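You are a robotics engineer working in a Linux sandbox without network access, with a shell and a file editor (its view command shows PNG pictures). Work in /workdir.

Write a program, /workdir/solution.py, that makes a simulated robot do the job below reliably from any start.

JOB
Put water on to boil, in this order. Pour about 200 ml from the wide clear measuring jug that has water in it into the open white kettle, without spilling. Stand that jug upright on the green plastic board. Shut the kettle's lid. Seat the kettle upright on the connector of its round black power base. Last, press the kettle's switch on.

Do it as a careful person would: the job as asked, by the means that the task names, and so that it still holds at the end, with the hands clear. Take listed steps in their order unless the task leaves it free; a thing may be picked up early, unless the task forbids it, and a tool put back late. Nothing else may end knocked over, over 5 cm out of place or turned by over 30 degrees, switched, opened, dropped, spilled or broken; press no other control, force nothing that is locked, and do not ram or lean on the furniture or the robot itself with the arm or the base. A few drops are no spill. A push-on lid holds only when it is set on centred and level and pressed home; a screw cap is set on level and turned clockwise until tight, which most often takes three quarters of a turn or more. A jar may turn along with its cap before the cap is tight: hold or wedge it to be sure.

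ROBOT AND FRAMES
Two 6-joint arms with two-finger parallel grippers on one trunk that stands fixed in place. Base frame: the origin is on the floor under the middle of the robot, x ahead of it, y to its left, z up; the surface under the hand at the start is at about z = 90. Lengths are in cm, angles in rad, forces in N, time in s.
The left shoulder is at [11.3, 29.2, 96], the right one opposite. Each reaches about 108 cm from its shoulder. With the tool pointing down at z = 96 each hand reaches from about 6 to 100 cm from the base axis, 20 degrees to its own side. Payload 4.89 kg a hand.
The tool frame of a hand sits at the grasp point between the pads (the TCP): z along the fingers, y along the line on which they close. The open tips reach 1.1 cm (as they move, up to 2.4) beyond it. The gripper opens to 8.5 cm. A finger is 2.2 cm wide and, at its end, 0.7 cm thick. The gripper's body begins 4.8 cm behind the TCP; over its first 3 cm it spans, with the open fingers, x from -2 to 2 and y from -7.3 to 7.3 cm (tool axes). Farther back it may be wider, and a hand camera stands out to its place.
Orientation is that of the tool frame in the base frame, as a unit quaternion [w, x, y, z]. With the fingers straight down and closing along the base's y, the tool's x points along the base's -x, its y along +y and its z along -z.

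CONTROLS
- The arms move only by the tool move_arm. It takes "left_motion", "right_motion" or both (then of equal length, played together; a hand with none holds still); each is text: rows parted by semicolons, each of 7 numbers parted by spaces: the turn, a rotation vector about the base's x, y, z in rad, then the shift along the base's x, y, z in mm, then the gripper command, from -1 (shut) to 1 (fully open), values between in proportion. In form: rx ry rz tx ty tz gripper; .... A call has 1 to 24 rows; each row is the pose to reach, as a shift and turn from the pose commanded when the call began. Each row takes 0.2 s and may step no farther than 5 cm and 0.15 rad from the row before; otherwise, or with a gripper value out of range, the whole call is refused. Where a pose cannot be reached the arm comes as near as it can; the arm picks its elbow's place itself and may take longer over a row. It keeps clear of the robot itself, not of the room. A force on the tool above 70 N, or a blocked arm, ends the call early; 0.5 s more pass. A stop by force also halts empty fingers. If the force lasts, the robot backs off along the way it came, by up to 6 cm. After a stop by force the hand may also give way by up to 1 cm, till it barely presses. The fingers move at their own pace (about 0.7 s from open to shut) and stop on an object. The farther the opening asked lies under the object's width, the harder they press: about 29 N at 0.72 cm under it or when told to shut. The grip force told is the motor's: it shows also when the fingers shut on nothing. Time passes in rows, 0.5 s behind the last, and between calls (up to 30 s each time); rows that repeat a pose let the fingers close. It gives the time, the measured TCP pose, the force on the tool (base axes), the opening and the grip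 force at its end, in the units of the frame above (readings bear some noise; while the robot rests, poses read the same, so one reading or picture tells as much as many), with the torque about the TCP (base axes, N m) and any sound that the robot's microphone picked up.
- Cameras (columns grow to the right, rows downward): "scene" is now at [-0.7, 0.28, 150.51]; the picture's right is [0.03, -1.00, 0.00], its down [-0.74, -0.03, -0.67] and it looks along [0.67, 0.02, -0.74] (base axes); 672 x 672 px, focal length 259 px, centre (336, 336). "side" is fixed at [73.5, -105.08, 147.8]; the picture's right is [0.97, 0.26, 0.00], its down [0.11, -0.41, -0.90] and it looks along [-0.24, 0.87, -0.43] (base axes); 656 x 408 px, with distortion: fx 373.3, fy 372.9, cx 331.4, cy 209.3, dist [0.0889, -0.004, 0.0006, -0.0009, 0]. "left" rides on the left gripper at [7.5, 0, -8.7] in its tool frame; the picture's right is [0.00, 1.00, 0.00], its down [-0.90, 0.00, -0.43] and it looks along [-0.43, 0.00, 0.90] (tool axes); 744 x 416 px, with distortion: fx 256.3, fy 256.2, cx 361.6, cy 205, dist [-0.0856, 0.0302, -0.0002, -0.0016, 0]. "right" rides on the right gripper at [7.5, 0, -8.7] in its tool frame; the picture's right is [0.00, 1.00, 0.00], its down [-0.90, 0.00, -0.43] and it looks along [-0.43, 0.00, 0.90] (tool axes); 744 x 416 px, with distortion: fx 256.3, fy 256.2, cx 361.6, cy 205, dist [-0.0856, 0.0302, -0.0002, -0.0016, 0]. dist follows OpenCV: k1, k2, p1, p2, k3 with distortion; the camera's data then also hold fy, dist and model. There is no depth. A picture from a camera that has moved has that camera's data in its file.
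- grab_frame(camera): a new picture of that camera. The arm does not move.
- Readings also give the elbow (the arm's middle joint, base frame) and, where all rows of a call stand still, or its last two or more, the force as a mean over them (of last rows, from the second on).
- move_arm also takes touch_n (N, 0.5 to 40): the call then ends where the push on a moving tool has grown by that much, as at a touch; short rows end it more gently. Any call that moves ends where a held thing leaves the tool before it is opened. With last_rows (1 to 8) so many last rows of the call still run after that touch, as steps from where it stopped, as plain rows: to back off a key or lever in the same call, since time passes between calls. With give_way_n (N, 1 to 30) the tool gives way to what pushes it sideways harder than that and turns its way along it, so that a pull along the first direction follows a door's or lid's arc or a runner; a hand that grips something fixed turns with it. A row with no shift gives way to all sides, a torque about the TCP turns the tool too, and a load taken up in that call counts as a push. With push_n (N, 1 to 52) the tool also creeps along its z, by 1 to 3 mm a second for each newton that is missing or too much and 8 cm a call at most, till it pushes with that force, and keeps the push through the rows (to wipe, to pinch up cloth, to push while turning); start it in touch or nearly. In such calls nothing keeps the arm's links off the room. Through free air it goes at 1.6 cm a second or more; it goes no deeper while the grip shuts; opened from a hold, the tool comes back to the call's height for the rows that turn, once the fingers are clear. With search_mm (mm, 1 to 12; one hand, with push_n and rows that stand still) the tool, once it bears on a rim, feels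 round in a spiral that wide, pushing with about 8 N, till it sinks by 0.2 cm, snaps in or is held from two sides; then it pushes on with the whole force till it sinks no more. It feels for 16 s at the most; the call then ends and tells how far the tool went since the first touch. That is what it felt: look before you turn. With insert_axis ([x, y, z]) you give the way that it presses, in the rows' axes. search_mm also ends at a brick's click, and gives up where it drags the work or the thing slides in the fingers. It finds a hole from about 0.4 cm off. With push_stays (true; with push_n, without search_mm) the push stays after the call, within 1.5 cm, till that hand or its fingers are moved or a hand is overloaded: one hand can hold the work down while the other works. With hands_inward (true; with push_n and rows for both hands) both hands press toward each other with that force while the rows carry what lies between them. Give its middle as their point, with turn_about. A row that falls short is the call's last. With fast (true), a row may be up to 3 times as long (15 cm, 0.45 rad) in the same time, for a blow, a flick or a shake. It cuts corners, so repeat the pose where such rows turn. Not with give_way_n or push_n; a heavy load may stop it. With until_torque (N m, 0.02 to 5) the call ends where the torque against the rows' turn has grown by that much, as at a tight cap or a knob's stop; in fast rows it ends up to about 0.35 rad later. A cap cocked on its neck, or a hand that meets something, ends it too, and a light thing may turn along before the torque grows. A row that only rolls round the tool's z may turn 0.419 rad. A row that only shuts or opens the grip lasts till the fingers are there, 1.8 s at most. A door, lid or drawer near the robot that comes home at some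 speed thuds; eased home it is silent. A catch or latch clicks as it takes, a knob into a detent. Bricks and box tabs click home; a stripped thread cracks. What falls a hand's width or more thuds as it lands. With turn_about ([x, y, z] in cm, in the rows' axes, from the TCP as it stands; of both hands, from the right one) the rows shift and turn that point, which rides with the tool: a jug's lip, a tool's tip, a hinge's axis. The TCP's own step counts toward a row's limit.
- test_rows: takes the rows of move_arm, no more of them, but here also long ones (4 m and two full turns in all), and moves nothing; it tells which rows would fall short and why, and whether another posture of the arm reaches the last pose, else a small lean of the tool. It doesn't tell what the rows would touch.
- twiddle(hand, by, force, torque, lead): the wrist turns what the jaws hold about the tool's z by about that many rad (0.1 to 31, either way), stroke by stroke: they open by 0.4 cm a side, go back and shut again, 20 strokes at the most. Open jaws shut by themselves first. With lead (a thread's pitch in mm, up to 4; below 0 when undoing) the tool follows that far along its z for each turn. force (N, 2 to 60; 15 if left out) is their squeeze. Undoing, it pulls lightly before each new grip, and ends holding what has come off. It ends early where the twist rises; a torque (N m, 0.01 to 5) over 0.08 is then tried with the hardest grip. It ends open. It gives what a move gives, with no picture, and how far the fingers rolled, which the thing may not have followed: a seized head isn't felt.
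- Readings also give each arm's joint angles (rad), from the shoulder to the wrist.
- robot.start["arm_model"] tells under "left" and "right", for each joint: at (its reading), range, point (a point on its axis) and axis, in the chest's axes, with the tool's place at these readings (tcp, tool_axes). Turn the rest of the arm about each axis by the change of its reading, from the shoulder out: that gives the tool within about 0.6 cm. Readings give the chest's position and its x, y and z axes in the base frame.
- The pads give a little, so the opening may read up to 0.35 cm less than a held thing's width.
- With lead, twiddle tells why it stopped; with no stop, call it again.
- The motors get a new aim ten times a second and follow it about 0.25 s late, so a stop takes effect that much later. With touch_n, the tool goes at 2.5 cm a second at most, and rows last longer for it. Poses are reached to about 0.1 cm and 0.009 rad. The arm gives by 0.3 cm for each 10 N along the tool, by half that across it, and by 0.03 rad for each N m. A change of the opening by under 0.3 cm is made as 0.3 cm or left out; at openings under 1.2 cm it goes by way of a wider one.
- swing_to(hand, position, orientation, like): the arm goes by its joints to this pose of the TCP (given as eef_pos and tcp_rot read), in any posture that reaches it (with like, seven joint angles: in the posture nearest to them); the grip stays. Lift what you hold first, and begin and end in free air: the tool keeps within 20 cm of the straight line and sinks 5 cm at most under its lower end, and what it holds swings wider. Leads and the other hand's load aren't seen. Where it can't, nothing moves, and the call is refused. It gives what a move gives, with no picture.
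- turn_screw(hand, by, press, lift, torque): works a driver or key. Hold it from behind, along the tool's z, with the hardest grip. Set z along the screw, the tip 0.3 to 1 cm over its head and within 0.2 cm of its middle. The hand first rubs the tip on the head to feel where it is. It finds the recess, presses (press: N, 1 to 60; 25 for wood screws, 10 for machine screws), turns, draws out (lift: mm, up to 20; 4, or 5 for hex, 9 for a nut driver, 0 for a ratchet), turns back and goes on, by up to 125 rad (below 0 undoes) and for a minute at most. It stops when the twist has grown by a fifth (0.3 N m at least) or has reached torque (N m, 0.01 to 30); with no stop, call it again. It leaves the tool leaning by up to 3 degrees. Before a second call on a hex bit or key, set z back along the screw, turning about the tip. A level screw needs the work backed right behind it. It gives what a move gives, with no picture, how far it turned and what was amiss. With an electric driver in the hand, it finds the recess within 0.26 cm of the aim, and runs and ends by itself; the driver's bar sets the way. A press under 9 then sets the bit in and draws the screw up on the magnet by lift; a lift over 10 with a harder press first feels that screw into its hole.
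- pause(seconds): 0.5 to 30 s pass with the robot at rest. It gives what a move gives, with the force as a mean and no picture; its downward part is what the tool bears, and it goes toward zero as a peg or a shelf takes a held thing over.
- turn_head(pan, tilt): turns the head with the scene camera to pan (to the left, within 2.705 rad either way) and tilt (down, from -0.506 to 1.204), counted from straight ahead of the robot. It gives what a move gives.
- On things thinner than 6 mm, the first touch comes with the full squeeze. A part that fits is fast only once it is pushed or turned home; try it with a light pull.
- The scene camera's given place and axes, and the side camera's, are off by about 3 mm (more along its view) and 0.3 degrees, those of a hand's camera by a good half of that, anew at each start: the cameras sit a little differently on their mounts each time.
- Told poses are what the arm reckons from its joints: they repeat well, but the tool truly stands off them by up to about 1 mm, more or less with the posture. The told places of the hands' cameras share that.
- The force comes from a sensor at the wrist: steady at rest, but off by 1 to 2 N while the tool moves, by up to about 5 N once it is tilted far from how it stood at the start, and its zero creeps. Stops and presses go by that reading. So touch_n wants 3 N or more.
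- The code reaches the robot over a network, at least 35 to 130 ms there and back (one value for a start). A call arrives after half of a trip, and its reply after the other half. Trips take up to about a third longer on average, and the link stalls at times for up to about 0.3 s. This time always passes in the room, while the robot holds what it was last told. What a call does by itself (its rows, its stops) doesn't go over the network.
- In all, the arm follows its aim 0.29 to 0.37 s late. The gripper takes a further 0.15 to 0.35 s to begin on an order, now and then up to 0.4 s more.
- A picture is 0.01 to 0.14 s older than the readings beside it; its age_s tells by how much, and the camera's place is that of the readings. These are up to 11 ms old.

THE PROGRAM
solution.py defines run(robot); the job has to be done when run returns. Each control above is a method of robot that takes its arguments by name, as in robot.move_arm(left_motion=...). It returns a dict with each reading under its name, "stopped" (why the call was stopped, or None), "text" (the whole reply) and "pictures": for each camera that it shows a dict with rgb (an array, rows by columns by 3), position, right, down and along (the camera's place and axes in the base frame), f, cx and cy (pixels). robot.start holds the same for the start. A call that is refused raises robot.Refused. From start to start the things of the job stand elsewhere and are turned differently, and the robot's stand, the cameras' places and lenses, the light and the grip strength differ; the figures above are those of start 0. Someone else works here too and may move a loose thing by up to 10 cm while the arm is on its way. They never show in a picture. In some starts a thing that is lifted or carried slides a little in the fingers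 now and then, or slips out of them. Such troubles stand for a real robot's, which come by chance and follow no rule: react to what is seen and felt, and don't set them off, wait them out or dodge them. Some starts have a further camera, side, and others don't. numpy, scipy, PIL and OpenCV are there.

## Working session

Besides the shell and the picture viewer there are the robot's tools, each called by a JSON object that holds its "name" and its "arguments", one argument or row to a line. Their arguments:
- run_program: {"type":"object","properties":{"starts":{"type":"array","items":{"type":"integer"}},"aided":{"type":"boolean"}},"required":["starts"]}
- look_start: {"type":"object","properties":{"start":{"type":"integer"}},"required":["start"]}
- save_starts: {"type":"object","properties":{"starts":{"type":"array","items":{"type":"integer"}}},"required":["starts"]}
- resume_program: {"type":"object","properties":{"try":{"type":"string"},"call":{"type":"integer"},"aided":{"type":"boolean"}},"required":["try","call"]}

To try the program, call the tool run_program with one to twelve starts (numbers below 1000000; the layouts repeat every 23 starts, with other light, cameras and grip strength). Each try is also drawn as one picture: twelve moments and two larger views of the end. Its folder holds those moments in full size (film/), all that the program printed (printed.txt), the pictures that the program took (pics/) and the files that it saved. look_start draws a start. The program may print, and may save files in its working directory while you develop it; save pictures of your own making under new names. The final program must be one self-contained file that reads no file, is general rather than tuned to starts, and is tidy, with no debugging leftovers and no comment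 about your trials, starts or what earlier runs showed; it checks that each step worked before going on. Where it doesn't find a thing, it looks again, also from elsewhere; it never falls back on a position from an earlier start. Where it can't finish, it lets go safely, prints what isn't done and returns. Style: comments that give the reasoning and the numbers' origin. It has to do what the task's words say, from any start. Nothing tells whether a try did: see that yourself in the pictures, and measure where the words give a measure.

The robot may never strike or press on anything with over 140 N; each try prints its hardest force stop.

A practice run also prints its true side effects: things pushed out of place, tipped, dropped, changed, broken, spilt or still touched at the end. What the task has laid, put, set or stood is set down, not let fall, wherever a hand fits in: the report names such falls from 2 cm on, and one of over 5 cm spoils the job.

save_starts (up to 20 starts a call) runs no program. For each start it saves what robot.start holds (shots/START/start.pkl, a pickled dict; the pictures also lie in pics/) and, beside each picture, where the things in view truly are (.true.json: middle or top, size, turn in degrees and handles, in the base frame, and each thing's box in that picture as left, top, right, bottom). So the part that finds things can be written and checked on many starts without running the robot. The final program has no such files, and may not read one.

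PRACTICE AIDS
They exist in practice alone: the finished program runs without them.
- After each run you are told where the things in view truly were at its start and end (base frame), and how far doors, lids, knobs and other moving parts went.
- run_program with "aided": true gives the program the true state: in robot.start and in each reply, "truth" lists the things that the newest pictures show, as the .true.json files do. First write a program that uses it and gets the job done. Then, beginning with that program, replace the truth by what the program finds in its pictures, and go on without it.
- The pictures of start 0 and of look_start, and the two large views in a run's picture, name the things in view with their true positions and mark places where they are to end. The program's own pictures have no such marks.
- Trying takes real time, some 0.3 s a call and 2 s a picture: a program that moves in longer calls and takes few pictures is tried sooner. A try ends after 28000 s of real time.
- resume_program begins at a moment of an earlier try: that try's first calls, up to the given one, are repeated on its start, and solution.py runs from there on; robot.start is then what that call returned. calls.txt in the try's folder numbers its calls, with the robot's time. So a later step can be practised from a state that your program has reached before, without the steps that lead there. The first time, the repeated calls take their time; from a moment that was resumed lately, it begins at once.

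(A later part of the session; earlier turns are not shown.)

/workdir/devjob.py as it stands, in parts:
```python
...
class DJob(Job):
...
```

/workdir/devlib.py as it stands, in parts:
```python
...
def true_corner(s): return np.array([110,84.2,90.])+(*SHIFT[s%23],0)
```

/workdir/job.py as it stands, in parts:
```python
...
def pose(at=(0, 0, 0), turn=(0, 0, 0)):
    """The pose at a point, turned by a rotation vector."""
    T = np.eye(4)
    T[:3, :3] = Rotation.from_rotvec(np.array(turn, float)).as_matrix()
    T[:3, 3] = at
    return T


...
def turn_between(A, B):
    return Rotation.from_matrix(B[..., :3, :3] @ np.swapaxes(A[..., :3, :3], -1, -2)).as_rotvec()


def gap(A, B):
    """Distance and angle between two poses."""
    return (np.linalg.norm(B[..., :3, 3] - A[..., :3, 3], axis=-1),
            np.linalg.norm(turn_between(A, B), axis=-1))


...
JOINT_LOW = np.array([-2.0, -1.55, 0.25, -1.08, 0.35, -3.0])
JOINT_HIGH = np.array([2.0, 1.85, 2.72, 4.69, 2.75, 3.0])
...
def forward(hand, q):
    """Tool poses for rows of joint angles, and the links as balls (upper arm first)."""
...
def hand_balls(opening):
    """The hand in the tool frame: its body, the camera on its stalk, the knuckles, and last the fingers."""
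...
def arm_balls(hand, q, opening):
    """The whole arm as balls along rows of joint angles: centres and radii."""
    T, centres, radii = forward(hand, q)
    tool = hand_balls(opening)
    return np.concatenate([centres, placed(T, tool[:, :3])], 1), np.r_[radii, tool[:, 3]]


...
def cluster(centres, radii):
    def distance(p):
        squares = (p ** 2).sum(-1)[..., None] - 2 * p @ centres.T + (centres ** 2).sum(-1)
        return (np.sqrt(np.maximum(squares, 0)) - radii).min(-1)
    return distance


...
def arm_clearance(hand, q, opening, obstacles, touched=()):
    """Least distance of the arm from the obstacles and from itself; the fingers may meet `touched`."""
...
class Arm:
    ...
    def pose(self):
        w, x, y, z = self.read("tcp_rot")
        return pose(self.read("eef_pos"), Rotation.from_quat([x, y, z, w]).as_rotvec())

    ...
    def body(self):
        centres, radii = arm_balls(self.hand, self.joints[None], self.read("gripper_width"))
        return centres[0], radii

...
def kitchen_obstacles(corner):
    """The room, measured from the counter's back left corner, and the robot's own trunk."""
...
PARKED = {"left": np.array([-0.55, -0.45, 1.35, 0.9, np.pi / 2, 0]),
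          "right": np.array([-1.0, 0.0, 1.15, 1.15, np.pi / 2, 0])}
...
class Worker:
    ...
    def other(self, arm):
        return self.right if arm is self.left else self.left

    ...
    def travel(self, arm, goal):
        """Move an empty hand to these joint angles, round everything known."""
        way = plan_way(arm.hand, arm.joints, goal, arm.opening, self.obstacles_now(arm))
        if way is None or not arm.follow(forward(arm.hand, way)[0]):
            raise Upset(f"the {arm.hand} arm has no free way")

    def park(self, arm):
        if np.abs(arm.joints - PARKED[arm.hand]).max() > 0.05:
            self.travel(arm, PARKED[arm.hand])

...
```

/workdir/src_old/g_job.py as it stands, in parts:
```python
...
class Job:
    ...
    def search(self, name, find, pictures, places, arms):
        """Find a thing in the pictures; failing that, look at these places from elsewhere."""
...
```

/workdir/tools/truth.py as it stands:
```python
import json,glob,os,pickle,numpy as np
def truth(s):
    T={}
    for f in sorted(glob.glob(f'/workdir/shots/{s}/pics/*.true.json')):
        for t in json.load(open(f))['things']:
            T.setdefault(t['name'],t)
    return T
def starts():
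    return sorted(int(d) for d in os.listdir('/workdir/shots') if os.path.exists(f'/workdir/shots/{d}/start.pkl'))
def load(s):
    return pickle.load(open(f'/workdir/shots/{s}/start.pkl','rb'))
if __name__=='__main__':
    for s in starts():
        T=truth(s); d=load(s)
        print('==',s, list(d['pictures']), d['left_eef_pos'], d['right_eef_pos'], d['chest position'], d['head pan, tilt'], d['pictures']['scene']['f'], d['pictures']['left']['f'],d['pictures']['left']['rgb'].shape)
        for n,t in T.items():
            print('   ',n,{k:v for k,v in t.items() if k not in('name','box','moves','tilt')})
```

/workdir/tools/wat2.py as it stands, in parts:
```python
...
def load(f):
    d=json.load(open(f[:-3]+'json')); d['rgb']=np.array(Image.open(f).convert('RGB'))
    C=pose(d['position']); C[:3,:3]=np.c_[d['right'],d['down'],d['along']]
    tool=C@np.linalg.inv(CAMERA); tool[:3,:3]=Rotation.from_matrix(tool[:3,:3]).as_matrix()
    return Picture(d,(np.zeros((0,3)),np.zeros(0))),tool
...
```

{"name": "run_program", "arguments": {
  "starts": [0]
}}

```text
start 0: the program ran to its end; ended at 15 s after 21 calls; force stops 0; side effects: none; picture: runs/024_start0/film.png
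truly, at the start (base frame, cm): measuring jug middle [39.3, 2.1, 97.2], turned -85.0 degrees; kettle middle [47.4, 36.9, 99.8], turned 110.0 degrees; plastic board middle [44.0, -36.7, 90.5], turned -93.0 degrees; kettle lid middle [46.6, 38.9, 115.6], turned to 81.8 degrees (shut 0.0, open 82.0); kettle base middle [98.9, 17.9, 91.1], turned 24.0 degrees; kettle switch middle [55.6, 42.4, 92.2], turned to 0.0 degrees (shut 0.0, open 14.0)
truly, at the end (base frame, cm): measuring jug middle [39.3, 2.1, 97.2], turned -85.0 degrees; kettle middle [47.4, 36.9, 99.8], turned 110.0 degrees; plastic board middle [44.0, -36.7, 90.5], turned -93.0 degrees; kettle lid middle [46.6, 38.9, 115.6], turned to 81.8 degrees (shut 0.0, open 82.0); kettle base middle [98.9, 17.9, 91.1], turned 24.0 degrees; kettle switch middle [55.6, 42.4, 92.2], turned to 0.0 degrees (shut 0.0, open 14.0)
truly, parts that move: kettle lid turns from 0 (shut) to 82 (open) degrees: 81.8 at the start, 81.8 to 81.8 on the way, 81.8 at the end; kettle switch turns from 0 (shut) to 14 (open) degrees: 0 at the start, 0 to 0 on the way, 0 at the end
e)'}
   mine [ 7.7  7.7  7.7  7.7  7.6  7.6  7.6  7.6  7.6  7.6  7.5  7.3  7.2  7.3  7.4  7.5  7.4  7.3  7.3  5.5 -0.   0.3  5.2  1.5]
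right [1.5, 0.3, 1.2, 1.87, 1.94, -2.38] {'stopped': None, 'text': 'right hand would fall short: row 16, 17, 18, 19, 20, 21, 22, 23, 24 (row 16: joint 6 at its end (1 is at the shoulder); short by 1.7 cm and 1.536 rad; no clear posture reaches the last pose from here)', 'right hand would fall short': 'row 16, 17, 18, 19, 20, 21, 22, 23, 24 (row 16: joint 6 at its end (1 is at the shoulder); short by 1.7 cm and 1.536 rad; no clear posture reaches the last pose from here)'}
   mine [ 7.7  7.7  7.7  7.7  7.6  7.6  7.6  7.6  7.6  7.6  7.5  7.3  7.2  7.3  7.4  7.5  7.4  7.3  7.3  7.2  6.   3.5 -1.6 -6.7]
right [0, 0.0, 2.7, 1.87, 1.57, 0] {'stopped': None, 'text': "right hand would fall short: row 23, 24 (row 23: the arm would meet the robot's body; short by 2.2 cm and 0.035 rad; no clear posture reaches the last pose from here)", 'right hand would fall short': "row 23, 24 (row 23: the arm would meet the robot's body; short by 2.2 cm and 0.035 rad; no clear posture reaches the last pose from here)"}
   mine [ 7.7  7.7  7.7  7.7  7.7  7.7  7.7  7.7  7.7  7.7  7.7  7.7  7.7  7.7  7.7  7.7  7.7  7.7  4.6  1.3 -0.9 -2.  -2.9 -3.7]
right [0, 0.0, 2.5, -1.0, 1.57, 0] {'stopped': None, 'text': "right hand would fall short: row 22, 23, 24 (row 22: the arm would meet the robot's body; short by 0.5 cm and 1.902 rad; another posture of the arm reaches the last pose)", 'right hand would fall short': "row 22, 23, 24 (row 22: the arm would meet the robot's body; short by 0.5 cm and 1.902 rad; another posture of the arm reaches the last pose)"}
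   mine [7.7 7.7 7.7 7.7 7.7 7.7 7.2 6.7 6.1 5.5 5.  4.6 4.4 4.  3.2 2.  1.2 1.1 1.1 1.4 2.  2.9 4.  3.9]
right [0, 0.5, 2.5, 0.0, 1.57, 0] {'stopped': None, 'text': "right hand would fall short: row 20, 21, 22, 23, 24 (row 20: the arm would meet the robot's body; short by 0.6 cm and 0.052 rad; no clear posture reaches the last pose from here; it does with the tool turned by [0.524, 0.0, 0.07] rad about the base axes)", 'right hand would fall short': "row 20, 21, 22, 23, 24 (row 20: the arm would meet the robot's body; short by 0.6 cm and 0.052 rad; no clear posture reaches the last pose from here; it does with the tool turned by [0.524, 0.0, 0.07] rad about the base axes)"}
   mine [ 7.7  7.7  7.7  7.7  7.7  7.7  7.7  7.7  7.7  7.7  7.7  7.5  7.2  6.8  4.9  3.2  1.9  0.9 -0.4 -1.2 -1.7 -1.6 -2.  -3.1]
```

```bash
cd /workdir && python3 - <<'EOF'
import re
for l in open('runs/024_start0/printed.txt'):
    print(re.sub(r", '(left|right) hand would fall short'.*","",l.rstrip()).replace("{'stopped': None, 'text': ","")[:330])
EOF
python3 - <<'EOF'
import pickle
s=pickle.load(open('/workdir/shots/0/start.pkl','rb'))
for h in ('left','right'):
    print(h, s['arm_model'][h])
EOF
```

```text
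left [-1.49, -1.1, 2.21, 0.88, 1.41, 0.38] 'every row is in reach', 'every row is in reach': ''}
   mine [7.7 7.7 7.8 7.7 7.7 7.4 6.9 6.4 6.1 6.  5.5 4.9 4.5 4.2 3.5 2.7 2.1 1.8 1.8 2.1 2.6 3.4 3.4 2. ]
left [-1.2, -1.3, 2.21, 0.88, 1.41, 0.38] "left hand would fall short: row 14, 15, 16, 17, 18, 19, 20, 21, 22, 23, 24 (row 14: the arm would meet the robot's body; short by 1.6 cm and 0.052 rad; no clear posture reaches the last pose from here; it does with the tool turned by [0.0, 0.262, -0.017] rad about the base axes)"
   mine [ 7.7  7.7  7.8  7.5  6.5  5.5  4.5  3.5  2.5  1.7  0.9  0.3 -0.3 -0.6 -0.8 -1.5 -2.3 -2.8 -3.2 -3.2 -3.4 -4.3 -5.  -5.3]
left [-1.9, -1.3, 2.21, 0.88, 1.41, 0.38] 'every row is in reach', 'every row is in reach': ''}
   mine [7.7 7.7 7.8 7.7 7.4 6.9 6.7 6.1 5.4 5.  3.9 3.1 2.8 3.  3.8 5.  6.5 7.6 7.6 7.6 6.2 4.8 3.4 2. ]
left [1.07, 0.88, 0.63, 1.87, 1.94, -2.38] 'left hand would fall short: row 20, 21, 22, 23, 24 (row 20: joint 3 at its end (1 is at the shoulder); short by 4.6 cm and 4.835 rad; another posture of the arm reaches the last pose)'
   mine [7.7 7.7 7.7 7.7 7.6 7.6 7.6 7.6 7.6 7.6 7.5 7.3 7.2 7.3 7.4 7.5 7.4 7.3 7.3 7.2 7.2 7.1 7.1 3.3]
left [1.3, 0.88, 0.63, 1.87, 1.94, -2.38] 'left hand would fall short: row 19, 20, 21, 22, 23, 24 (row 19: joint 3 at its end (1 is at the shoulder); short by 4.8 cm and 4.625 rad; no clear posture reaches the last pose from here)'
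   mine [ 7.7  7.7  7.7  7.7  7.6  7.6  7.6  7.6  7.6  7.6  7.5  7.3  7.2  7.3  7.4  7.5  7.4  7.3  7.3  6.9  1.3 -3.6 -7.1 -5.8]
left [1.5, 0.3, 1.2, 1.87, 1.94, -2.38] 'left hand would fall short: row 18, 19, 20, 21, 22, 23, 24 (row 18: joint 6 at its end (1 is at the shoulder); short by 1.2 cm and 1.326 rad; another posture of the arm reaches the last pose)'
   mine [7.7 7.7 7.7 7.7 7.6 7.6 7.6 7.6 7.6 7.6 7.5 7.3 7.2 7.3 7.4 7.5 7.4 7.3 7.  4.3 1.3 0.1 0.2 1.9]
left [0, 0.0, 2.7, 1.87, 1.57, 0] "left hand would fall short: row 23, 24 (row 23: the arm would meet the robot's body; short by 2.5 cm and 0.035 rad; no clear posture reaches the last pose from here)"
   mine [ 7.7  7.7  7.7  7.7  7.7  7.7  7.7  7.7  7.7  7.7  7.7  7.7  7.7  7.7  7.7  7.7  7.7  6.2  3.5  1.3 -0.2 -1.6 -2.7 -3.7]
left [0, 0.0, 2.5, -1.0, 1.57, 0] "left hand would fall short: row 22, 23, 24 (row 22: the arm would meet the robot's body; short by 0.7 cm and 1.972 rad; another posture of the arm reaches the last pose)"
   mine [7.7 7.7 7.7 7.6 7.1 6.6 6.1 5.6 5.1 4.7 4.4 4.3 3.7 3.1 2.  1.3 1.1 1.1 1.2 1.6 2.3 3.1 4.1 3.9]
left [0, 0.5, 2.5, 0.0, 1.57, 0] "left hand would fall short: row 20, 21, 22, 23, 24 (row 20: the arm would meet the robot's body; short by 0.8 cm and 0.157 rad; no clear posture reaches the last pose from here; it does with the tool turned by [-0.367, 0.367, -0.052] rad about the base axes)"
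   mine [ 7.7  7.7  7.7  7.7  7.7  7.7  7.7  7.7  7.4  7.2  7.   6.8  5.3  3.9  2.7  1.8  0.6 -0.3 -1.1 -1.5 -1.6 -1.4 -2.1 -3.1]
right [-1.49, -1.1, 2.21, 0.88, 1.41, 0.38] 'every row is in reach', 'every row is in reach': ''}
   mine [7.7 7.7 7.7 7.7 7.7 7.7 7.7 7.7 7.7 7.7 7.7 7.7 7.7 7.6 7.6 7.6 7.2 6.4 5.7 5.3 5.  5.  3.9 2. ]
right [-1.2, -1.3, 2.21, 0.88, 1.41, 0.38] "right hand would fall short: row 18, 19, 20, 21, 22, 23, 24 (row 18: the arm would meet the robot's body; short by 1.7 cm and 0.017 rad; no clear posture reaches the last pose from here; it does with the tool turned by [0.0, 0.262, 0.017] rad about the base axes)"
   mine [ 7.7  7.7  7.7  7.7  7.7  7.7  7.7  7.7  7.7  7.7  7.7  7.7  7.7  6.4  4.8  3.2  1.8  0.4 -0.8 -2.  -3.  -3.9 -4.7 -5.3]
right [-1.9, -1.3, 2.21, 0.88, 1.41, 0.38] 'every row is in reach', 'every row is in reach': ''}
   mine [7.7 7.7 7.7 7.7 7.7 7.7 7.7 7.7 7.7 7.7 7.7 7.7 7.7 7.6 7.6 7.6 7.6 7.6 7.6 7.6 7.6 5.8 3.9 2. ]
right [1.07, 0.88, 0.63, 1.87, 1.94, -2.38] 'right hand would fall short: row 18, 19, 20, 21, 22, 23, 24 (row 18: joint 3 at its end (1 is at the shoulder); short by 5.2 cm and 4.66 rad; no clear posture reaches the last pose from here; it does with the tool turned by [0.227, 0.052, 0.122] rad about the base axes)'
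   mine [ 7.7  7.7  7.7  7.7  7.6  7.6  7.6  7.6  7.6  7.6  7.5  7.3  7.2  7.3  7.4  7.5  7.4  7.3  7.3  7.2  7.2  6.8  1.6 -1.4]
right [1.3, 0.88, 0.63, 1.87, 1.94, -2.38] 'right hand would fall short: row 17, 18, 19, 20, 21, 22, 23, 24 (row 17: joint 3 at its end (1 is at the shoulder); short by 5.3 cm and 4.416 rad; another posture of the arm reaches the last pose)'
   mine [ 7.7  7.7  7.7  7.7  7.6  7.6  7.6  7.6  7.6  7.6  7.5  7.3  7.2  7.3  7.4  7.5  7.4  7.3  7.3  5.5 -0.   0.3  5.2  1.5]
right [1.5, 0.3, 1.2, 1.87, 1.94, -2.38] 'right hand would fall short: row 16, 17, 18, 19, 20, 21, 22, 23, 24 (row 16: joint 6 at its end (1 is at the shoulder); short by 1.7 cm and 1.536 rad; no clear posture reaches the last pose from here)'
   mine [ 7.7  7.7  7.7  7.7  7.6  7.6  7.6  7.6  7.6  7.6  7.5  7.3  7.2  7.3  7.4  7.5  7.4  7.3  7.3  7.2  6.   3.5 -1.6 -6.7]
right [0, 0.0, 2.7, 1.87, 1.57, 0] "right hand would fall short: row 23, 24 (row 23: the arm would meet the robot's body; short by 2.2 cm and 0.035 rad; no clear posture reaches the last pose from here)"
   mine [ 7.7  7.7  7.7  7.7  7.7  7.7  7.7  7.7  7.7  7.7  7.7  7.7  7.7  7.7  7.7  7.7  7.7  7.7  4.6  1.3 -0.9 -2.  -2.9 -3.7]
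right [0, 0.0, 2.5, -1.0, 1.57, 0] "right hand would fall short: row 22, 23, 24 (row 22: the arm would meet the robot's body; short by 0.5 cm and 1.902 rad; another posture of the arm reaches the last pose)"
   mine [7.7 7.7 7.7 7.7 7.7 7.7 7.2 6.7 6.1 5.5 5.  4.6 4.4 4.  3.2 2.  1.2 1.1 1.1 1.4 2.  2.9 4.  3.9]
right [0, 0.5, 2.5, 0.0, 1.57, 0] "right hand would fall short: row 20, 21, 22, 23, 24 (row 20: the arm would meet the robot's body; short by 0.6 cm and 0.052 rad; no clear posture reaches the last pose from here; it does with the tool turned by [0.524, 0.0, 0.07] rad about the base axes)"
   mine [ 7.7  7.7  7.7  7.7  7.7  7.7  7.7  7.7  7.7  7.7  7.7  7.5  7.2  6.8  4.9  3.2  1.9  0.9 -0.4 -1.2 -1.7 -1.6 -2.  -3.1]
left {'at': [-0.3913, -0.3564, 0.0, 1.42175, 1.06552, 1.57132, -0.39148], 'range': [[-2.96706, 2.96706], [-1.65806, 1.95477], [0.0, 0.0], [0.03491, 2.86234], [-1.15192, 4.76475], [-2.96706, 2.96706], [-3.05433, 3.05433]], 'point': [[6.0, 42.0, 0.0], [11.26, 29.24, 0.0], [11.26, 29.24, 0.0], [-7.44, 35.7, 39.83], [24.27, 48.78, 58.81], [29.11, 37.04, 58.81], [38.35, 40.86, 48.81]], 'axis': [[0.0, 0.0, -1.0], [-0.3814, 0.9244, 0.0], [0.0, 0.0, 0.0], [-0.3814, 0.9244, 0.0], [0.3814, -0.9244, 0.0], [0.9244, 0.3814, 0.0002], [0.0001, -0.0006, 1.0]], 'slides': [False, False, False, False, False, False, False], 'tcp': [38.35, 40.87, 34.61], 'tool_axes': [[-1.0, 0.0001, 0.0001], [0.0001, 1.0, 0.0006], [-0.0001, 0.0006, -1.0]]}
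right {'at': [0.63286, 0.15935, 0.0, 0.87773, 1.03655, 1.5708, 0.63338], 'range': [[-2.96706, 2.96706], [-1.65806, 1.95477], [0.0, 0.0], [0.03491, 2.86234], [-1.15192, 4.76475], [-2.96706, 2.96706], [-3.05433, 3.05433]], 'point': [[6.0, -42.0, 0.0], [-2.16, -30.87, 0.0], [-2.16, -30.87, 0.0], [11.02, -37.45, 41.96], [38.23, -17.49, 61.91], [30.72, -7.25, 61.91], [38.78, -1.34, 51.9]], 'axis': [[0.0, 0.0, 1.0], [-0.5915, 0.8063, 0.0], [0.0, 0.0, 0.0], [-0.5915, 0.8063, 0.0], [0.5915, -0.8063, 0.0], [-0.8063, -0.5915, 0.0005], [-0.0003, -0.0003, -1.0]], 'slides': [False, False, False, False, False, False, False], 'tcp': [38.78, -1.34, 37.7], 'tool_axes': [[-1.0, 0.0004, 0.0003], [0.0004, 1.0, -0.0003], [-0.0003, -0.0003, -1.0]]}
```

```bash
cd /workdir && sed -n 46,60p runs/022_start4/printed.txt | cut -c1-400; cat > exp1.py <<'EOF'
from devjob import *
import pickle
def rows_for(a,path):
    here=a.pose
    return "; ".join(" ".join(f"{x:.5f}" for x in (*turn_between(here,T),*(10*(T[:3,3]-here[:3,3])),1)) for T in path)
def run(robot):
    j=DJob(robot); 
    j.corner=true_corner(0)
    j.park(j.right); j.park(j.left)
    rng=np.random.default_rng(1); out=[]
    for hand in ('left','right'):
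        a=getattr(j,hand)
        for roll in (-2,0,2):
            q0=PARKED[hand].copy(); q0[5]=roll; q0[1]+=0.1; q0[0]+=0.3
            j.travel(a,q0)
            obs=kitchen_obstacles(j.corner)[-3:]+[cluster(*j.other(a).body())]
            n=0
            while n<(330 if hand=='left' else 130):
                g=rng.uniform(JOINT_LOW,JOINT_HIGH); g[5]=np.clip(roll+rng.normal()*0.8,-3,3)
                T=forward(hand,g[None])[0][0]
                if not (93<T[2,3]<150 and T[2,2]<0.1 and T[0,3]>8): continue
                if not -3<arm_clearance(hand,g[None],8.5,obs)<4: continue
                s=np.r_[np.linspace(0,.7,9)[1:],np.linspace(.7,1,17)[1:]]
                q=a.joints+s[:,None]*(g-a.joints)
                if arm_clearance(hand,q[:9],8.5,obs)<3: continue
                path=forward(hand,q)[0]
                if gap(np.repeat(a.pose[None],24,0),path)[1].max()>2.9: continue
                try: r=robot.test_rows(**{hand+'_motion':rows_for(a,path)})
                except robot.Refused as e: print('refused',e); continue
                n+=1; out.append((hand,q,j.other(a).joints,r['text']))
            pickle.dump(out,open('guard.pkl','wb'))
        j.park(a)
    print(len(out))
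EOF
```

```text
   [72] FELL SHORT left [ 1.07  0.88  0.63  1.87  1.94 -2.38] [ 44.24 -38.63 107.93] goal [ 42.01 -38.13 112.13] [[ 1.1   0.85  0.58  1.78  1.94 -2.36]] | time: 183.2
left_eef_pos: [44.24, -38.63, 107.93]
left_tcp_rot: [0.031, 0.961, -0.118, 0.248]
left_contact_force: [1.2, 1.4, -0.6]
left_torque: [-0.19, 0.14, -0.1]
left_gripper_width: 4.51
left_grasp_force: 0.0
left_joint angles: [1.075, 0.876, 0.0, 0.634, 1.871, 1.936, -2.379]
left_elbow: [20.87, 13.0, 123.2]
left hand out of reach, approached as far as the arm can: row 5 (row 5: the arm would me
[73] t=183.2   spot jug lower/locate 1 NONE
[76] t=187.9   spot jug lower/locate 2 [ 54.  -40.8  91.1] y166 t0.0 err [ 0.05 -0.26  0.05] [0.  0.  0.2] ev 39
[76] t=187.9 ===== shut_lid
[79] t=194.4   spot kettle look_closely/locate 2 [49.8 19.9 90. ] y101 t0.0 err [-0.19  0.15  0.  ] [0.  0.  1.3] ev 40
[83] t=208.1   spot kettle shut_lid/begin_poke 1 [49.7 20.1 90. ] y100 t0.0 err [0.01 0.25 0.  ] [0.  0.  0.1] ev 29
```

{"name": "run_program", "arguments": {
  "starts": [0]
}}

```text
start 0: the program ran to its end; ended at 207 s after 1391 calls; force stops 0; side effects: none; picture: runs/025_start0/film.png
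truly, at the start (base frame, cm): measuring jug middle [39.3, 2.1, 97.2], turned -85.0 degrees; kettle middle [47.4, 36.9, 99.8], turned 110.0 degrees; plastic board middle [44.0, -36.7, 90.5], turned -93.0 degrees; kettle lid middle [46.6, 38.9, 115.6], turned to 81.8 degrees (shut 0.0, open 82.0); kettle base middle [98.9, 17.9, 91.1], turned 24.0 degrees; kettle switch middle [55.6, 42.4, 92.2], turned to 0.0 degrees (shut 0.0, open 14.0)
truly, at the end (base frame, cm): measuring jug middle [39.3, 2.1, 97.2], turned -85.0 degrees; kettle middle [47.4, 36.9, 99.8], turned 110.0 degrees; plastic board middle [44.0, -36.7, 90.5], turned -93.0 degrees; kettle lid middle [46.6, 38.9, 115.6], turned to 81.8 degrees (shut 0.0, open 82.0); kettle base middle [98.9, 17.9, 91.1], turned 24.0 degrees; kettle switch middle [55.6, 42.4, 92.2], turned to 0.0 degrees (shut 0.0, open 14.0)
truly, parts that move: kettle lid turns from 0 (shut) to 82 (open) degrees: 81.8 at the start, 81.8 to 81.8 on the way, 81.8 at the end; kettle switch turns from 0 (shut) to 14 (open) degrees: 0 at the start, 0 to 0 on the way, 0 at the end
1380
```

```bash
cd /workdir && cat > tools/guard.py <<'EOF'
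import sys; sys.path.insert(0,'/workdir')
from devlib import *
import pickle,re,collections
D=pickle.load(open('/workdir/runs/025_start0/guard.pkl','rb'))
K=kitchen_obstacles(true_corner(0))[-3:]
def parts(hand,q,oq):
    c,r=arm_balls(hand,q[None],8.5); c=c[0]
    oc,orr=arm_balls('right' if hand=='left' else 'left',oq[None],8.5)
    o={}
    for n,f in zip(('trunk','pole','head','other'),K+[cluster(oc[0],orr)]):
        d=f(c[4:])-r[4:]; o[n]=(d.min(),d.argmin()+4)
    d=np.linalg.norm(c[:,None]-c,axis=2)-r[:,None]-r; t=len(hand_balls(0))
    a=d[-t:,:24]; i=np.unravel_index(a.argmin(),a.shape); o['selfhand']=(a.min()+.5,(len(r)-t+i[0],i[1]))
    a=d[24:-t,:12]; i=np.unravel_index(a.argmin(),a.shape); o['selfwrist']=(a.min()+.5,(24+i[0],i[1]))
    return o
if __name__=='__main__':
    why=collections.Counter(); F=collections.defaultdict(list); P=collections.defaultdict(list)
    for hand,q,oq,text in D:
        m=re.search(r'\(row (\d+): ([^;]*);',text)
        first=int(m[1])-1 if m else 24
        why[m[2] if m else 'ok']+=1
        if m and 'meet' in m[2]:
            o=parts(hand,q[first],oq); n=min(o,key=lambda k:o[k][0]); F[m[2],n].append((round(o[n][0],1),o[n][1],hand,q[first]))
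        for k in range(8,first):
            o=parts(hand,q[k],oq); n=min(o,key=lambda k:o[k][0]); P[n].append(o[n][0])
    print(why)
    for k,v in F.items():
        v.sort(key=lambda x:-x[0]); print(k,len(v),np.percentile([x[0] for x in v],[0,10,50,90,100]))
        for x in v[:12]: print('     ',*x)
    for k,v in P.items(): print('pass',k,len(v),np.percentile(v,[0,1,10]))
EOF
OMP_NUM_THREADS=1 python3 tools/guard.py
```

```text
Counter({'ok': 1045, "the arm would meet the robot's body": 268, 'the arm would meet the other arm': 63, "the arm can't take that pose from this posture": 3, 'joint 6 at its end (1 is at the shoulder)': 1})
("the arm would meet the robot's body", 'selfhand') 212 [-0.7  0.1  2.1  3.   3.5]
      3.5 (np.int64(44), np.int64(0)) left [ 0.63 -0.78  2.53  1.29  2.16 -2.51]
      3.3 (np.int64(37), np.int64(23)) left [ 0.66 -0.51  2.3   0.58  2.24 -1.52]
      3.2 (np.int64(40), np.int64(23)) left [ 1.49 -1.35  2.48  2.13  2.55  0.65]
      3.1 (np.int64(39), np.int64(23)) left [ 0.17  0.72  0.49  2.61  2.61 -1.68]
      3.1 (np.int64(39), np.int64(23)) left [-0.05  1.01  0.54  2.56  2.57 -2.49]
      3.1 (np.int64(40), np.int64(23)) left [0.94 1.09 0.66 2.24 2.58 0.57]
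      3.1 (np.int64(40), np.int64(23)) left [-0.18  1.2   0.43  2.17  2.56  0.65]
      3.1 (np.int64(46), np.int64(0)) left [-0.19 -1.2   2.69  1.82  2.19  1.36]
      3.1 (np.int64(40), np.int64(23)) left [-0.56  1.13  0.85  3.02  2.62  1.51]
      3.1 (np.int64(44), np.int64(0)) left [ 0.38 -0.7   2.4   1.23  2.14  1.5 ]
      3.1 (np.int64(39), np.int64(23)) right [0.38 0.35 1.14 2.39 2.55 0.72]
      3.0 (np.int64(39), np.int64(23)) left [ 0.87  1.02  0.55  1.81  2.58 -2.51]
('the arm would meet the other arm', 'other') 60 [-3.8  -1.53  1.    3.2   4.4 ]
      4.4 31 left [1.05 0.51 1.27 2.32 2.13 0.21]
      3.8 31 left [ 1.09  0.33  1.27  1.4   2.13 -1.69]
      3.8 27 left [1.06 0.94 0.39 1.49 2.04 1.52]
      3.7 41 left [ 0.81  0.49  0.74  1.67  0.64 -1.62]
      3.4 41 left [ 0.84  0.33  0.9   1.06  0.67 -0.5 ]
      3.2 32 left [ 1.15  0.41  1.33  2.48  2.29 -1.79]
      3.2 46 left [0.88 0.48 1.19 3.11 0.95 2.87]
      3.1 31 left [1.05 0.48 1.17 2.1  1.95 1.94]
      2.9 31 left [1.06 0.49 1.02 0.96 2.38 0.86]
      2.8 41 left [ 0.79  0.37  0.92  1.45  0.52 -1.48]
      2.8 41 left [ 0.99  0.16  1.3   2.57  1.28 -1.45]
      2.4 37 left [ 1.08  0.94  0.46  2.35  0.94 -0.19]
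("the arm would meet the robot's body", 'pole') 47 [-1.6 -0.5  0.8  1.6  2.6]
      2.6 14 left [-0.64 -0.81  1.86  2.    2.63 -2.65]
      2.1 14 left [-0.63 -1.31  2.29  2.06  2.22 -2.39]
      1.9 14 left [-0.63 -1.25  2.48  2.11  1.59 -0.79]
      1.8 14 left [-0.62 -1.12  2.6   2.17  1.53  2.19]
      1.6 14 left [-0.62 -1.07  2.4   2.14  1.17 -1.62]
      1.6 12 left [-1.21 -0.93  2.31  1.18  1.97 -0.16]
      1.5 12 left [-1.22 -0.94  2.39  2.67  0.79 -0.33]
      1.5 14 left [-0.62 -1.15  2.42  1.94  1.78  1.16]
      1.5 12 left [-1.23 -0.94  2.15  1.33  0.98  2.09]
      1.5 12 right [-1.19 -0.93  2.43  3.03  1.33 -0.56]
      1.4 14 left [-0.62 -1.07  2.49  2.99  1.16  0.5 ]
      1.4 12 right [-1.23 -0.95  2.17  2.63  1.43  1.63]
("the arm would meet the robot's body", 'head') 9 [-2.8  -2.4  -0.7   0.02  1.3 ]
      1.3 29 left [ 1.02 -0.19  1.17  0.61  2.63  1.35]
      -0.3 20 left [-1.42 -0.89  1.05  0.58  1.79  2.78]
      -0.6 20 left [-1.43 -0.83  0.92 -0.59  1.08  2.29]
      -0.7 20 left [-1.44 -0.85  0.95 -0.05  0.81  2.32]
      -0.7 28 right [-1.13 -0.98  1.21 -0.93  0.96  2.27]
      -1.9 24 right [-1.54 -1.21  1.45  1.18  1.64 -1.24]
      -2.0 31 right [ 1.35 -0.22  1.01  0.27  2.18 -2.3 ]
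      -2.3 31 right [1.38 0.16 1.33 2.31 2.09 2.18]
      -2.8 31 left [ 1.32 -0.31  1.81  2.08  2.01 -0.38]
('the arm would meet the other arm', 'head') 2 [-0.2   0.09  1.25  2.41  2.7 ]
      2.7 31 left [ 1.17 -0.01  1.68  2.73  1.49 -0.75]
      -0.2 28 right [1.36 0.46 0.68 0.29 1.89 0.36]
('the arm would meet the other arm', 'selfhand') 1 [2.7 2.7 2.7 2.7 2.7]
      2.7 (np.int64(40), np.int64(23)) left [1.07 0.38 1.08 0.88 2.61 0.7 ]
pass selfhand 16849 [-2.47  0.59  2.27]
pass head 1002 [-4.98 -3.21 -0.54]
pass pole 2290 [-2.02 -0.02  1.64]
pass other 390 [-1.73 -1.04  0.95]
pass trunk 5 [0.48 0.5  0.75]
```

```bash
cd /workdir && cat > tools/guard2.py <<'EOF'
from guard import *
# per (group) : clearance values of failing rows and passing rows
rows=[]
for hand,q,oq,text in D:
    m=re.search(r'\(row (\d+): ([^;]*);',text)
    first=int(m[1])-1 if m else 24
    if m and 'meet' not in m[2]: continue
    for k in range(8,first): rows.append((hand,q[k],oq,0,''))
    if m and first>=8: rows.append((hand,q[first],oq,1,m[2]))
G={'sh':range(0,3),'up':range(3,12),'el':range(12,15),'fo':range(15,24),'w1':range(24,28),'w2':range(28,31),'body':range(31,37),'cam':range(37,39),'kn':range(39,41),'fi':range(41,47)}
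feat=[]
for hand,q,oq,f,why in rows:
    c,r=arm_balls(hand,q[None],8.5); c=c[0]
    d=np.linalg.norm(c[:,None]-c,axis=2)-r[:,None]-r
    oc,orr=arm_balls('right' if hand=='left' else 'left',oq[None],8.5)
    o={}
    for a in ('body','cam','kn','fi'):
        for b in ('sh','up','el','fo'): o[a+'-'+b]=d[np.ix_(G[a],G[b])].min()
    for a in ('w1','w2'):
        for b in ('sh','up'): o[a+'-'+b]=d[np.ix_(G[a],G[b])].min()
    for n,fn in zip(('trunk','pole','head','other'),K+[cluster(oc[0],orr)]):
        o[n]=(fn(c[4:])-r[4:]).min()
    feat.append(o)
names=list(feat[0]); X=np.array([[o[n] for n in names] for o in feat]); y=np.array([r[3] for r in rows])
pickle.dump((names,X,y,rows),open('/tmp/guardX.pkl','wb'))
near=X.argmin(1)
for k,n in enumerate(names):
    s=near==k
    if s.sum(): print(n,'fail',(s&(y==1)).sum(),np.percentile(X[s&(y==1),k],[10,50,90,100]) if (s&(y==1)).any() else '', 'pass',(s&(y==0)).sum(),np.percentile(X[s&(y==0),k],[0,2,10,50]) if (s&(y==0)).any() else '')
EOF
cd tools; OMP_NUM_THREADS=1 python3 guard2.py
```

```text
body-sh fail 1 [0.03 0.03 0.03 0.03] pass 6 [0.95 1.04 1.42 3.05]
body-up fail 0  pass 11 [2.16 2.23 2.51 4.19]
body-fo fail 4 [0.63 1.25 1.64 1.8 ] pass 6786 [-1.5   2.31  2.99  4.55]
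cam-sh fail 7 [-0.86 -0.15  0.66  0.72] pass 115 [-1.22 -0.82  0.26  2.84]
cam-up fail 3 [-0.26  0.08  0.93  1.15] pass 37 [-1.12 -1.1  -0.71  2.46]
cam-fo fail 15 [-0.74  1.14  2.11  2.82] pass 5690 [-2.97  0.16  1.17  2.9 ]
kn-sh fail 2 [-0.51 -0.26 -0.01  0.05] pass 12 [-0.16 -0.05  0.34  3.31]
kn-up fail 5 [0.82 1.64 2.33 2.52] pass 15 [0.59 0.69 1.34 2.75]
kn-fo fail 117 [1.29 1.95 2.52 2.74] pass 3044 [-0.37  1.07  2.09  3.25]
fi-sh fail 34 [-0.02  0.99  2.43  3.03] pass 400 [0.05 0.72 1.64 3.87]
fi-up fail 10 [-0.39  0.39  1.16  1.34] pass 520 [-1.39  0.28  1.16  3.37]
fi-el fail 0  pass 35 [2.94 2.94 3.03 4.17]
fi-fo fail 17 [-1.19 -0.68 -0.15 -0.12] pass 387 [-0.76 -0.33  0.22  2.17]
trunk fail 0  pass 4 [0.48 0.52 0.68 1.51]
pole fail 45 [-0.54  0.82  1.58  2.07] pass 2172 [-2.02  0.35  1.6   3.56]
head fail 11 [-2.32 -0.66  1.34  2.66] pass 936 [-4.98 -2.42 -0.64  2.78]
other fail 60 [-1.54  0.99  3.16  4.39] pass 353 [-1.73 -0.48  0.67  3.46]
```

```bash
cd /workdir/tools && cat > guard3.py <<'EOF'
import pickle,numpy as np
np.set_printoptions(precision=2,suppress=True,linewidth=200)
names,X,y,rows=pickle.load(open('/tmp/guardX.pkl','rb'))
F=X[y==1]; P=X[y==0]; t=np.zeros(len(names)); RF=[r for r in rows if r[3]]
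while True:
    unc=~(F<=t).any(1)
    if not unc.any(): break
    base=(P<=t).any(1); best=None
    for k in range(len(names)):
        for v in np.unique(F[unc,k]):
            if v>5.5: break
            gain=(F[unc,k]<=v).sum(); loss=((P[:,k]<=v)&~base).sum()+1
            if not best or gain/loss>best[0]: best=(gain/loss,k,v,gain,loss)
    t[best[1]]=best[2]; print(names[best[1]],round(best[2],2),best[3:],unc.sum())
print(dict(zip(names,t.round(1))))
k=names.index('cam-fo')
for r,f in zip(RF,F):
    if f[k]<3 and f[names.index('kn-fo')]>2.8 and f.argmin()==k: print(r[0],r[1],f[k].round(1),f[names.index('kn-fo')].round(1),np.sort(f)[:3],[names[i] for i in f.argsort()[:3]])
EOF
python3 guard3.py; cat mockjob.py
```

```text
body-up 1.43 (np.int64(2), np.int64(1)) 251
fi-up 0.01 (np.int64(2), np.int64(1)) 249
fi-sh 0.07 (np.int64(3), np.int64(2)) 247
cam-up 0.08 (np.int64(1), np.int64(1)) 244
kn-sh 0.05 (np.int64(1), np.int64(1)) 243
fi-sh 0.95 (np.int64(12), np.int64(14)) 242
kn-fo 0.18 (np.int64(3), np.int64(5)) 230
fi-sh 1.35 (np.int64(7), np.int64(15)) 227
other 0.31 (np.int64(4), np.int64(9)) 220
body-sh 4.26 (np.int64(8), np.int64(19)) 216
body-fo 0.38 (np.int64(1), np.int64(3)) 208
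kn-sh 3.61 (np.int64(6), np.int64(18)) 207
other 1.1 (np.int64(7), np.int64(21)) 201
other 1.3 (np.int64(4), np.int64(13)) 194
fi-sh 1.61 (np.int64(3), np.int64(13)) 190
other 2.12 (np.int64(10), np.int64(44)) 187
fi-up 0.31 (np.int64(1), np.int64(5)) 177
kn-fo 1.95 (np.int64(64), np.int64(340)) 176
pole 0.22 (np.int64(2), np.int64(12)) 112
kn-fo 2.07 (np.int64(11), np.int64(68)) 110
pole 1.32 (np.int64(18), np.int64(117)) 99
pole 1.53 (np.int64(6), np.int64(47)) 81
cam-sh 0.72 (np.int64(1), np.int64(8)) 75
other 2.27 (np.int64(1), np.int64(8)) 74
other 3.16 (np.int64(7), np.int64(61)) 73
other 3.83 (np.int64(6), np.int64(59)) 66
kn-sh 4.46 (np.int64(3), np.int64(32)) 60
fi-sh 1.85 (np.int64(1), np.int64(12)) 57
kn-fo 2.54 (np.int64(39), np.int64(491)) 56
pole 1.61 (np.int64(2), np.int64(28)) 17
kn-fo 2.6 (np.int64(4), np.int64(63)) 15
fi-sh 2.58 (np.int64(2), np.int64(46)) 11
kn-fo 2.63 (np.int64(2), np.int64(56)) 9
pole 1.9 (np.int64(2), np.int64(85)) 7
other 4.39 (np.int64(1), np.int64(48)) 5
pole 2.07 (np.int64(1), np.int64(57)) 4
fi-sh 3.58 (np.int64(1), np.int64(104)) 3
kn-fo 2.74 (np.int64(1), np.int64(163)) 2
fi-up 4.87 (np.int64(1), np.int64(421)) 1
{'body-sh': np.float64(4.3), 'body-up': np.float64(1.4), 'body-el': np.float64(0.0), 'body-fo': np.float64(0.4), 'cam-sh': np.float64(0.7), 'cam-up': np.float64(0.1), 'cam-el': np.float64(0.0), 'cam-fo': np.float64(0.0), 'kn-sh': np.float64(4.5), 'kn-up': np.float64(0.0), 'kn-el': np.float64(0.0), 'kn-fo': np.float64(2.7), 'fi-sh': np.float64(3.6), 'fi-up': np.float64(4.9), 'fi-el': np.float64(0.0), 'fi-fo': np.float64(0.0), 'w1-sh': np.float64(0.0), 'w1-up': np.float64(0.0), 'w2-sh': np.float64(0.0), 'w2-up': np.float64(0.0), 'trunk': np.float64(0.0), 'pole': np.float64(2.1), 'head': np.float64(0.0), 'other': np.float64(4.4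)}
left [ 0.66 -0.51  2.3   0.58  2.24 -1.52] 2.8 4.7 [2.82 3.58 4.67] ['cam-fo', 'fi-sh', 'kn-fo']
left [ 0.94 -0.93  2.49  1.05  2.55  0.38] 1.8 3.4 [1.77 2.63 3.3 ] ['cam-fo', 'fi-sh', 'body-fo']
right [ 0.96 -0.38  2.54  0.88  2.53 -1.48] 1.1 4.0 [1.12 2.23 3.43] ['cam-fo', 'body-sh', 'body-fo']
right [-1.65 -1.08  1.81  0.12  1.67 -0.35] 1.1 7.9 [1.14 4.87 7.11] ['cam-fo', 'fi-up', 'body-fo']
right [-1.01 -0.97  2.2   1.3   2.41 -0.34] -0.4 7.2 [-0.42 -0.34  4.2 ] ['cam-fo', 'pole', 'body-fo']
"""Runs the whole logic on a kinematic stand-in with perfect sight."""
import sys,traceback,time; sys.path[:0]=['/workdir/tools','/workdir']
import job as J
from devlib import *
import truth as TR
def layout(s):
    T=TR.truth(s); b=T['plastic board']
    return true_pose(T,'measuring jug'),true_pose(T,'kettle'),np.r_[T['kettle base']['centre'][:2],90],upright((*b['centre'][:2],91.1),rad(b['yaw'])),true_corner(s)
def rnd(d):
    sh=np.r_[d.choice([-5,0,0,5],2),0]
    while 1:
        j=np.array([d.uniform(39,53),d.uniform(-14,18),90]); k=np.array([d.uniform(42,54),d.uniform(14,54),90])
        if np.linalg.norm(j-k)>22: break
    return upright(j+sh,d.uniform(-np.pi,np.pi)),upright(k+sh,d.uniform(-np.pi,np.pi)),sh+[d.uniform(92,99),d.uniform(4,21),90],upright(sh+(d.uniform(44,49),d.uniform(-41,-34),91.1),rad(d.uniform(-100,-80))),sh+(110,84.2,90)
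def callers(): return [f.name for f in traceback.extract_stack()]
class Mock:
    class Refused(Exception): pass
    def __init__(s,start):
        s.start=TR.load(start); s.r={k:v for k,v in s.start.items() if k!='pictures'}; s.n=0; s.pics=0
        s.P={h:forward(h,np.delete(s.r[h+'_joint angles'],2)[None])[0][0] for h in('left','right')}; s.minx=99
    def reply(s,dt):
        s.n+=1; s.r=dict(s.r); s.r.update(time=round(s.r['time']+dt,1),pictures={},stopped=None,text=''); return s.r
    def move_arm(s,left_motion=None,right_motion=None,**kw):
        h='left' if left_motion else 'right'; C=callers()
        rows=np.array([[float(x) for x in r.split()] for r in (left_motion or right_motion).split(';')]); assert len(rows)<=24
        P0=s.P[h]; path=[P0]
        for r in rows:
            T=pose(P0[:3,3]+r[3:6]/10,r[:3]); T[:3,:3]=T[:3,:3]@P0[:3,:3]; path.append(T)
        path=np.array(path); d,a=gap(path[:-1],path[1:]); assert d.max()<=5 and a.max()<=.15,(d.max(),a.max())
        stop=kw.get('touch_n') and 'lower' in C[-7:]
        if stop: path[-1]=shifted(path[-1],(path[0][2,3]-1.2-path[-1][2,3])*UP)
        q=inverse(h,path[-1])
        if q is None: print('MOCK: unreachable',path[-1][:3,3],C[-7:-3]); q=np.delete(s.r[h+'_joint angles'],2)[None]
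        r=s.reply(.2*len(rows)+.5); s.P[h]=path[-1]; x,y,z,w=Rotation.from_matrix(path[-1][:3,:3]).as_quat()
        width=(rows[-1,6]+1)*4.25
        if width<1 and ('take' in C or s.job.held): width=2.2
        r.update({h+'_eef_pos':list(path[-1][:3,3]),h+'_tcp_rot':[w,x,y,z],h+'_joint angles':list(np.insert(q[0],2,0)),h+'_gripper_width':width})
        if stop: r['stopped']='touch'
        return r
    def grab_frame(s,camera):
        r=s.reply(2); s.pics+=1; r['pictures']={camera:s.start['pictures'][camera]}; return r
    def pause(s,seconds):
        r=s.reply(seconds)
        if callers()[-4] in('shut_lid','press_switch'): r['text']='heard: click'
        return r
J.refine=lambda o,g,*a,**k:(g,.5)
J.evidence=lambda *a,**k:0
J.find_held=lambda o,e,*a:(e,.5)
class MJob(Job):
    def spot(s,thing,pictures,anywhere=False): return s.at.get(thing,s.true[thing])
    def take(s,v,arm,g): s.log.append(f'take {v.name[4:]} {arm.hand} {np.degrees(np.arcsin(-g[2,2])):.0f}{"^v"[int(g[2,0]<0)]}'); super().take(v,arm,g)
    def carry(s,route,onto=None): s.log.append(f'to {route[-1,0,3]:.0f},{route[-1,1,3]:.0f} y{np.degrees(yaw_of(route[-1]))%360:.0f} n{len(route)} z{route[:,2,3].max():.0f} x{route[:,0,3].min():.0f} hi{(route[:,2,2]<.99).sum()} lowtip{((route[:,2,2]<.97)&(route[:,2,3]<98)).sum()}'); super().carry(route,onto)
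    def plan_poke(s,*a):
        r=super().plan_poke(*a)
        if r and 'begin_poke' in callers(): s.log.append(f'poke {r[1].hand} {r[0]:.0f}')
        return r
    def look_from(s,arm,*a):
        r=super().look_from(arm,*a)
        if not r: s.log.append('noview '+arm.hand+' '+callers()[-3])
        return r
    def survey(s):
        for t in (KETTLE,JUG,BOARD): s.at[t]=s.true[t]
        s.park(s.right)
def test(start,l):
    m=Mock(start); j=m.job=MJob(m); j.log=[]
    j.true={JUG:l[0],KETTLE:l[1],BASE:pose(l[2]),BOARD:l[3]}; j.corner=l[4]
    J.shore_ratings=lambda jug,p:.3*np.exp(-((VOLUMES-(j.water or 260))/8)**2)
    J.Job=lambda r:j; J.print=lambda t:j.log.append(t) if not t.startswith(('Poured','The kettle is on')) else None
    J.TRIES=3; J.run(m); return '; '.join(j.log)[:900],m.n,m.pics,m.r['time']
if __name__=='__main__':
    a=sys.argv[1:]
    L=[(i,0,rnd(np.random.default_rng(i))) for i in range(int(a[1]),int(a[2]))] if a[:1]==['r'] else [(s,s,layout(s)) for s in (list(map(int,a)) or [s for s in TR.starts() if s<23 or s==28])]
    for n,s,l in L:
        t=time.time()
        try: o=test(s,l)
        except Exception: o=traceback.format_exc()
        print(n,np.round(l[0][:2,3]),round(np.degrees(yaw_of(l[0]))),np.round(l[1][:2,3]),round(np.degrees(yaw_of(l[1]))),o,round(time.time()-t),flush=True)
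```

```bash
cd /workdir/tools && cat > guard4.py <<'EOF'
import sys; sys.path.insert(0,'/workdir')
from devlib import *
import pickle
names,X,y,rows=pickle.load(open('/tmp/guardX.pkl','rb'))
k=names.index('other'); out=[]
for r,f in zip(rows,X):
    if r[3] and 'other' in r[4]:
        hand,q,oq=r[:3]; c,ra=arm_balls(hand,q[None],8.5); oc,orr=arm_balls('right' if hand=='left' else 'left',oq[None],8.5)
        d=np.linalg.norm(c[0][:,None]-oc[0],axis=2)-ra[:,None]-orr; i=np.unravel_index(d.argmin(),d.shape); out.append((round(d.min(),1),int(i[0]),int(i[1])))
print(sorted(out)[::-1])
k=names.index('kn-fo')
b=np.array([r[1][4] for r in rows]); s=(X.argmin(1)==k)|(X[:,k]<2.8)
print(np.sort(b[s&(y==1)])[:30], np.sort(X[(b<2.45),k])[:5])
EOF
python3 guard4.py
```

```text
[(np.float64(4.4), 31, 10), (np.float64(3.8), 31, 14), (np.float64(3.8), 27, 10), (np.float64(3.7), 44, 14), (np.float64(3.7), 41, 14), (np.float64(3.6), 31, 14), (np.float64(3.4), 41, 14), (np.float64(3.2), 46, 14), (np.float64(3.2), 32, 14), (np.float64(3.1), 31, 14), (np.float64(2.9), 31, 10), (np.float64(2.8), 41, 14), (np.float64(2.8), 41, 14), (np.float64(2.4), 37, 8), (np.float64(2.3), 31, 14), (np.float64(2.1), 34, 5), (np.float64(2.1), 31, 14), (np.float64(2.1), 29, 14), (np.float64(1.9), 45, 5), (np.float64(1.9), 44, 14), (np.float64(1.9), 37, 14), (np.float64(1.8), 43, 9), (np.float64(1.8), 41, 14), (np.float64(1.5), 31, 14), (np.float64(1.5), 31, 14), (np.float64(1.3), 39, 5), (np.float64(1.3), 31, 14), (np.float64(1.3), 31, 14), (np.float64(1.2), 44, 14), (np.float64(1.1), 46, 5), (np.float64(1.1), 31, 14), (np.float64(1.0), 44, 14), (np.float64(1.0), 44, 14), (np.float64(0.9), 34, 6), (np.float64(0.8), 38, 5), (np.float64(0.8), 31, 14), (np.float64(0.3), 41, 14), (np.float64(0.2), 29, 14), (np.float64(0.1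), 43, 5), (np.float64(0.1), 41, 14), (np.float64(0.0), 33, 14), (np.float64(-0.1), 38, 14), (np.float64(-0.1), 37, 14), (np.float64(-0.1), 37, 4), (np.float64(-0.3), 46, 14), (np.float64(-0.4), 28, 6), (np.float64(-0.4), 27, 5), (np.float64(-0.5), 40, 5), (np.float64(-0.6), 38, 5), (np.float64(-0.6), 31, 8), (np.float64(-0.8), 38, 14), (np.float64(-1.1), 41, 2), (np.float64(-1.1), 39, 2), (np.float64(-1.4), 44, 6), (np.float64(-1.4), 40, 7), (np.float64(-1.5), 41, 2), (np.float64(-1.5), 31, 41), (np.float64(-1.8), 31, 6), (np.float64(-1.9), 41, 7), (np.float64(-1.9), 37, 2), (np.float64(-1.9), 32, 2), (np.float64(-2.3), 41, 5), (np.float64(-3.8), 37, 5)]
[1.63 1.69 1.72 1.73 1.85 1.93 1.96 2.03 2.03 2.04 2.09 2.14 2.14 2.15 2.17 2.17 2.18 2.2  2.27 2.3  2.32 2.33 2.35 2.36 2.36 2.4  2.42 2.43 2.44 2.44] [-0.63 -0.37 -0.28 -0.19 -0.19]
```

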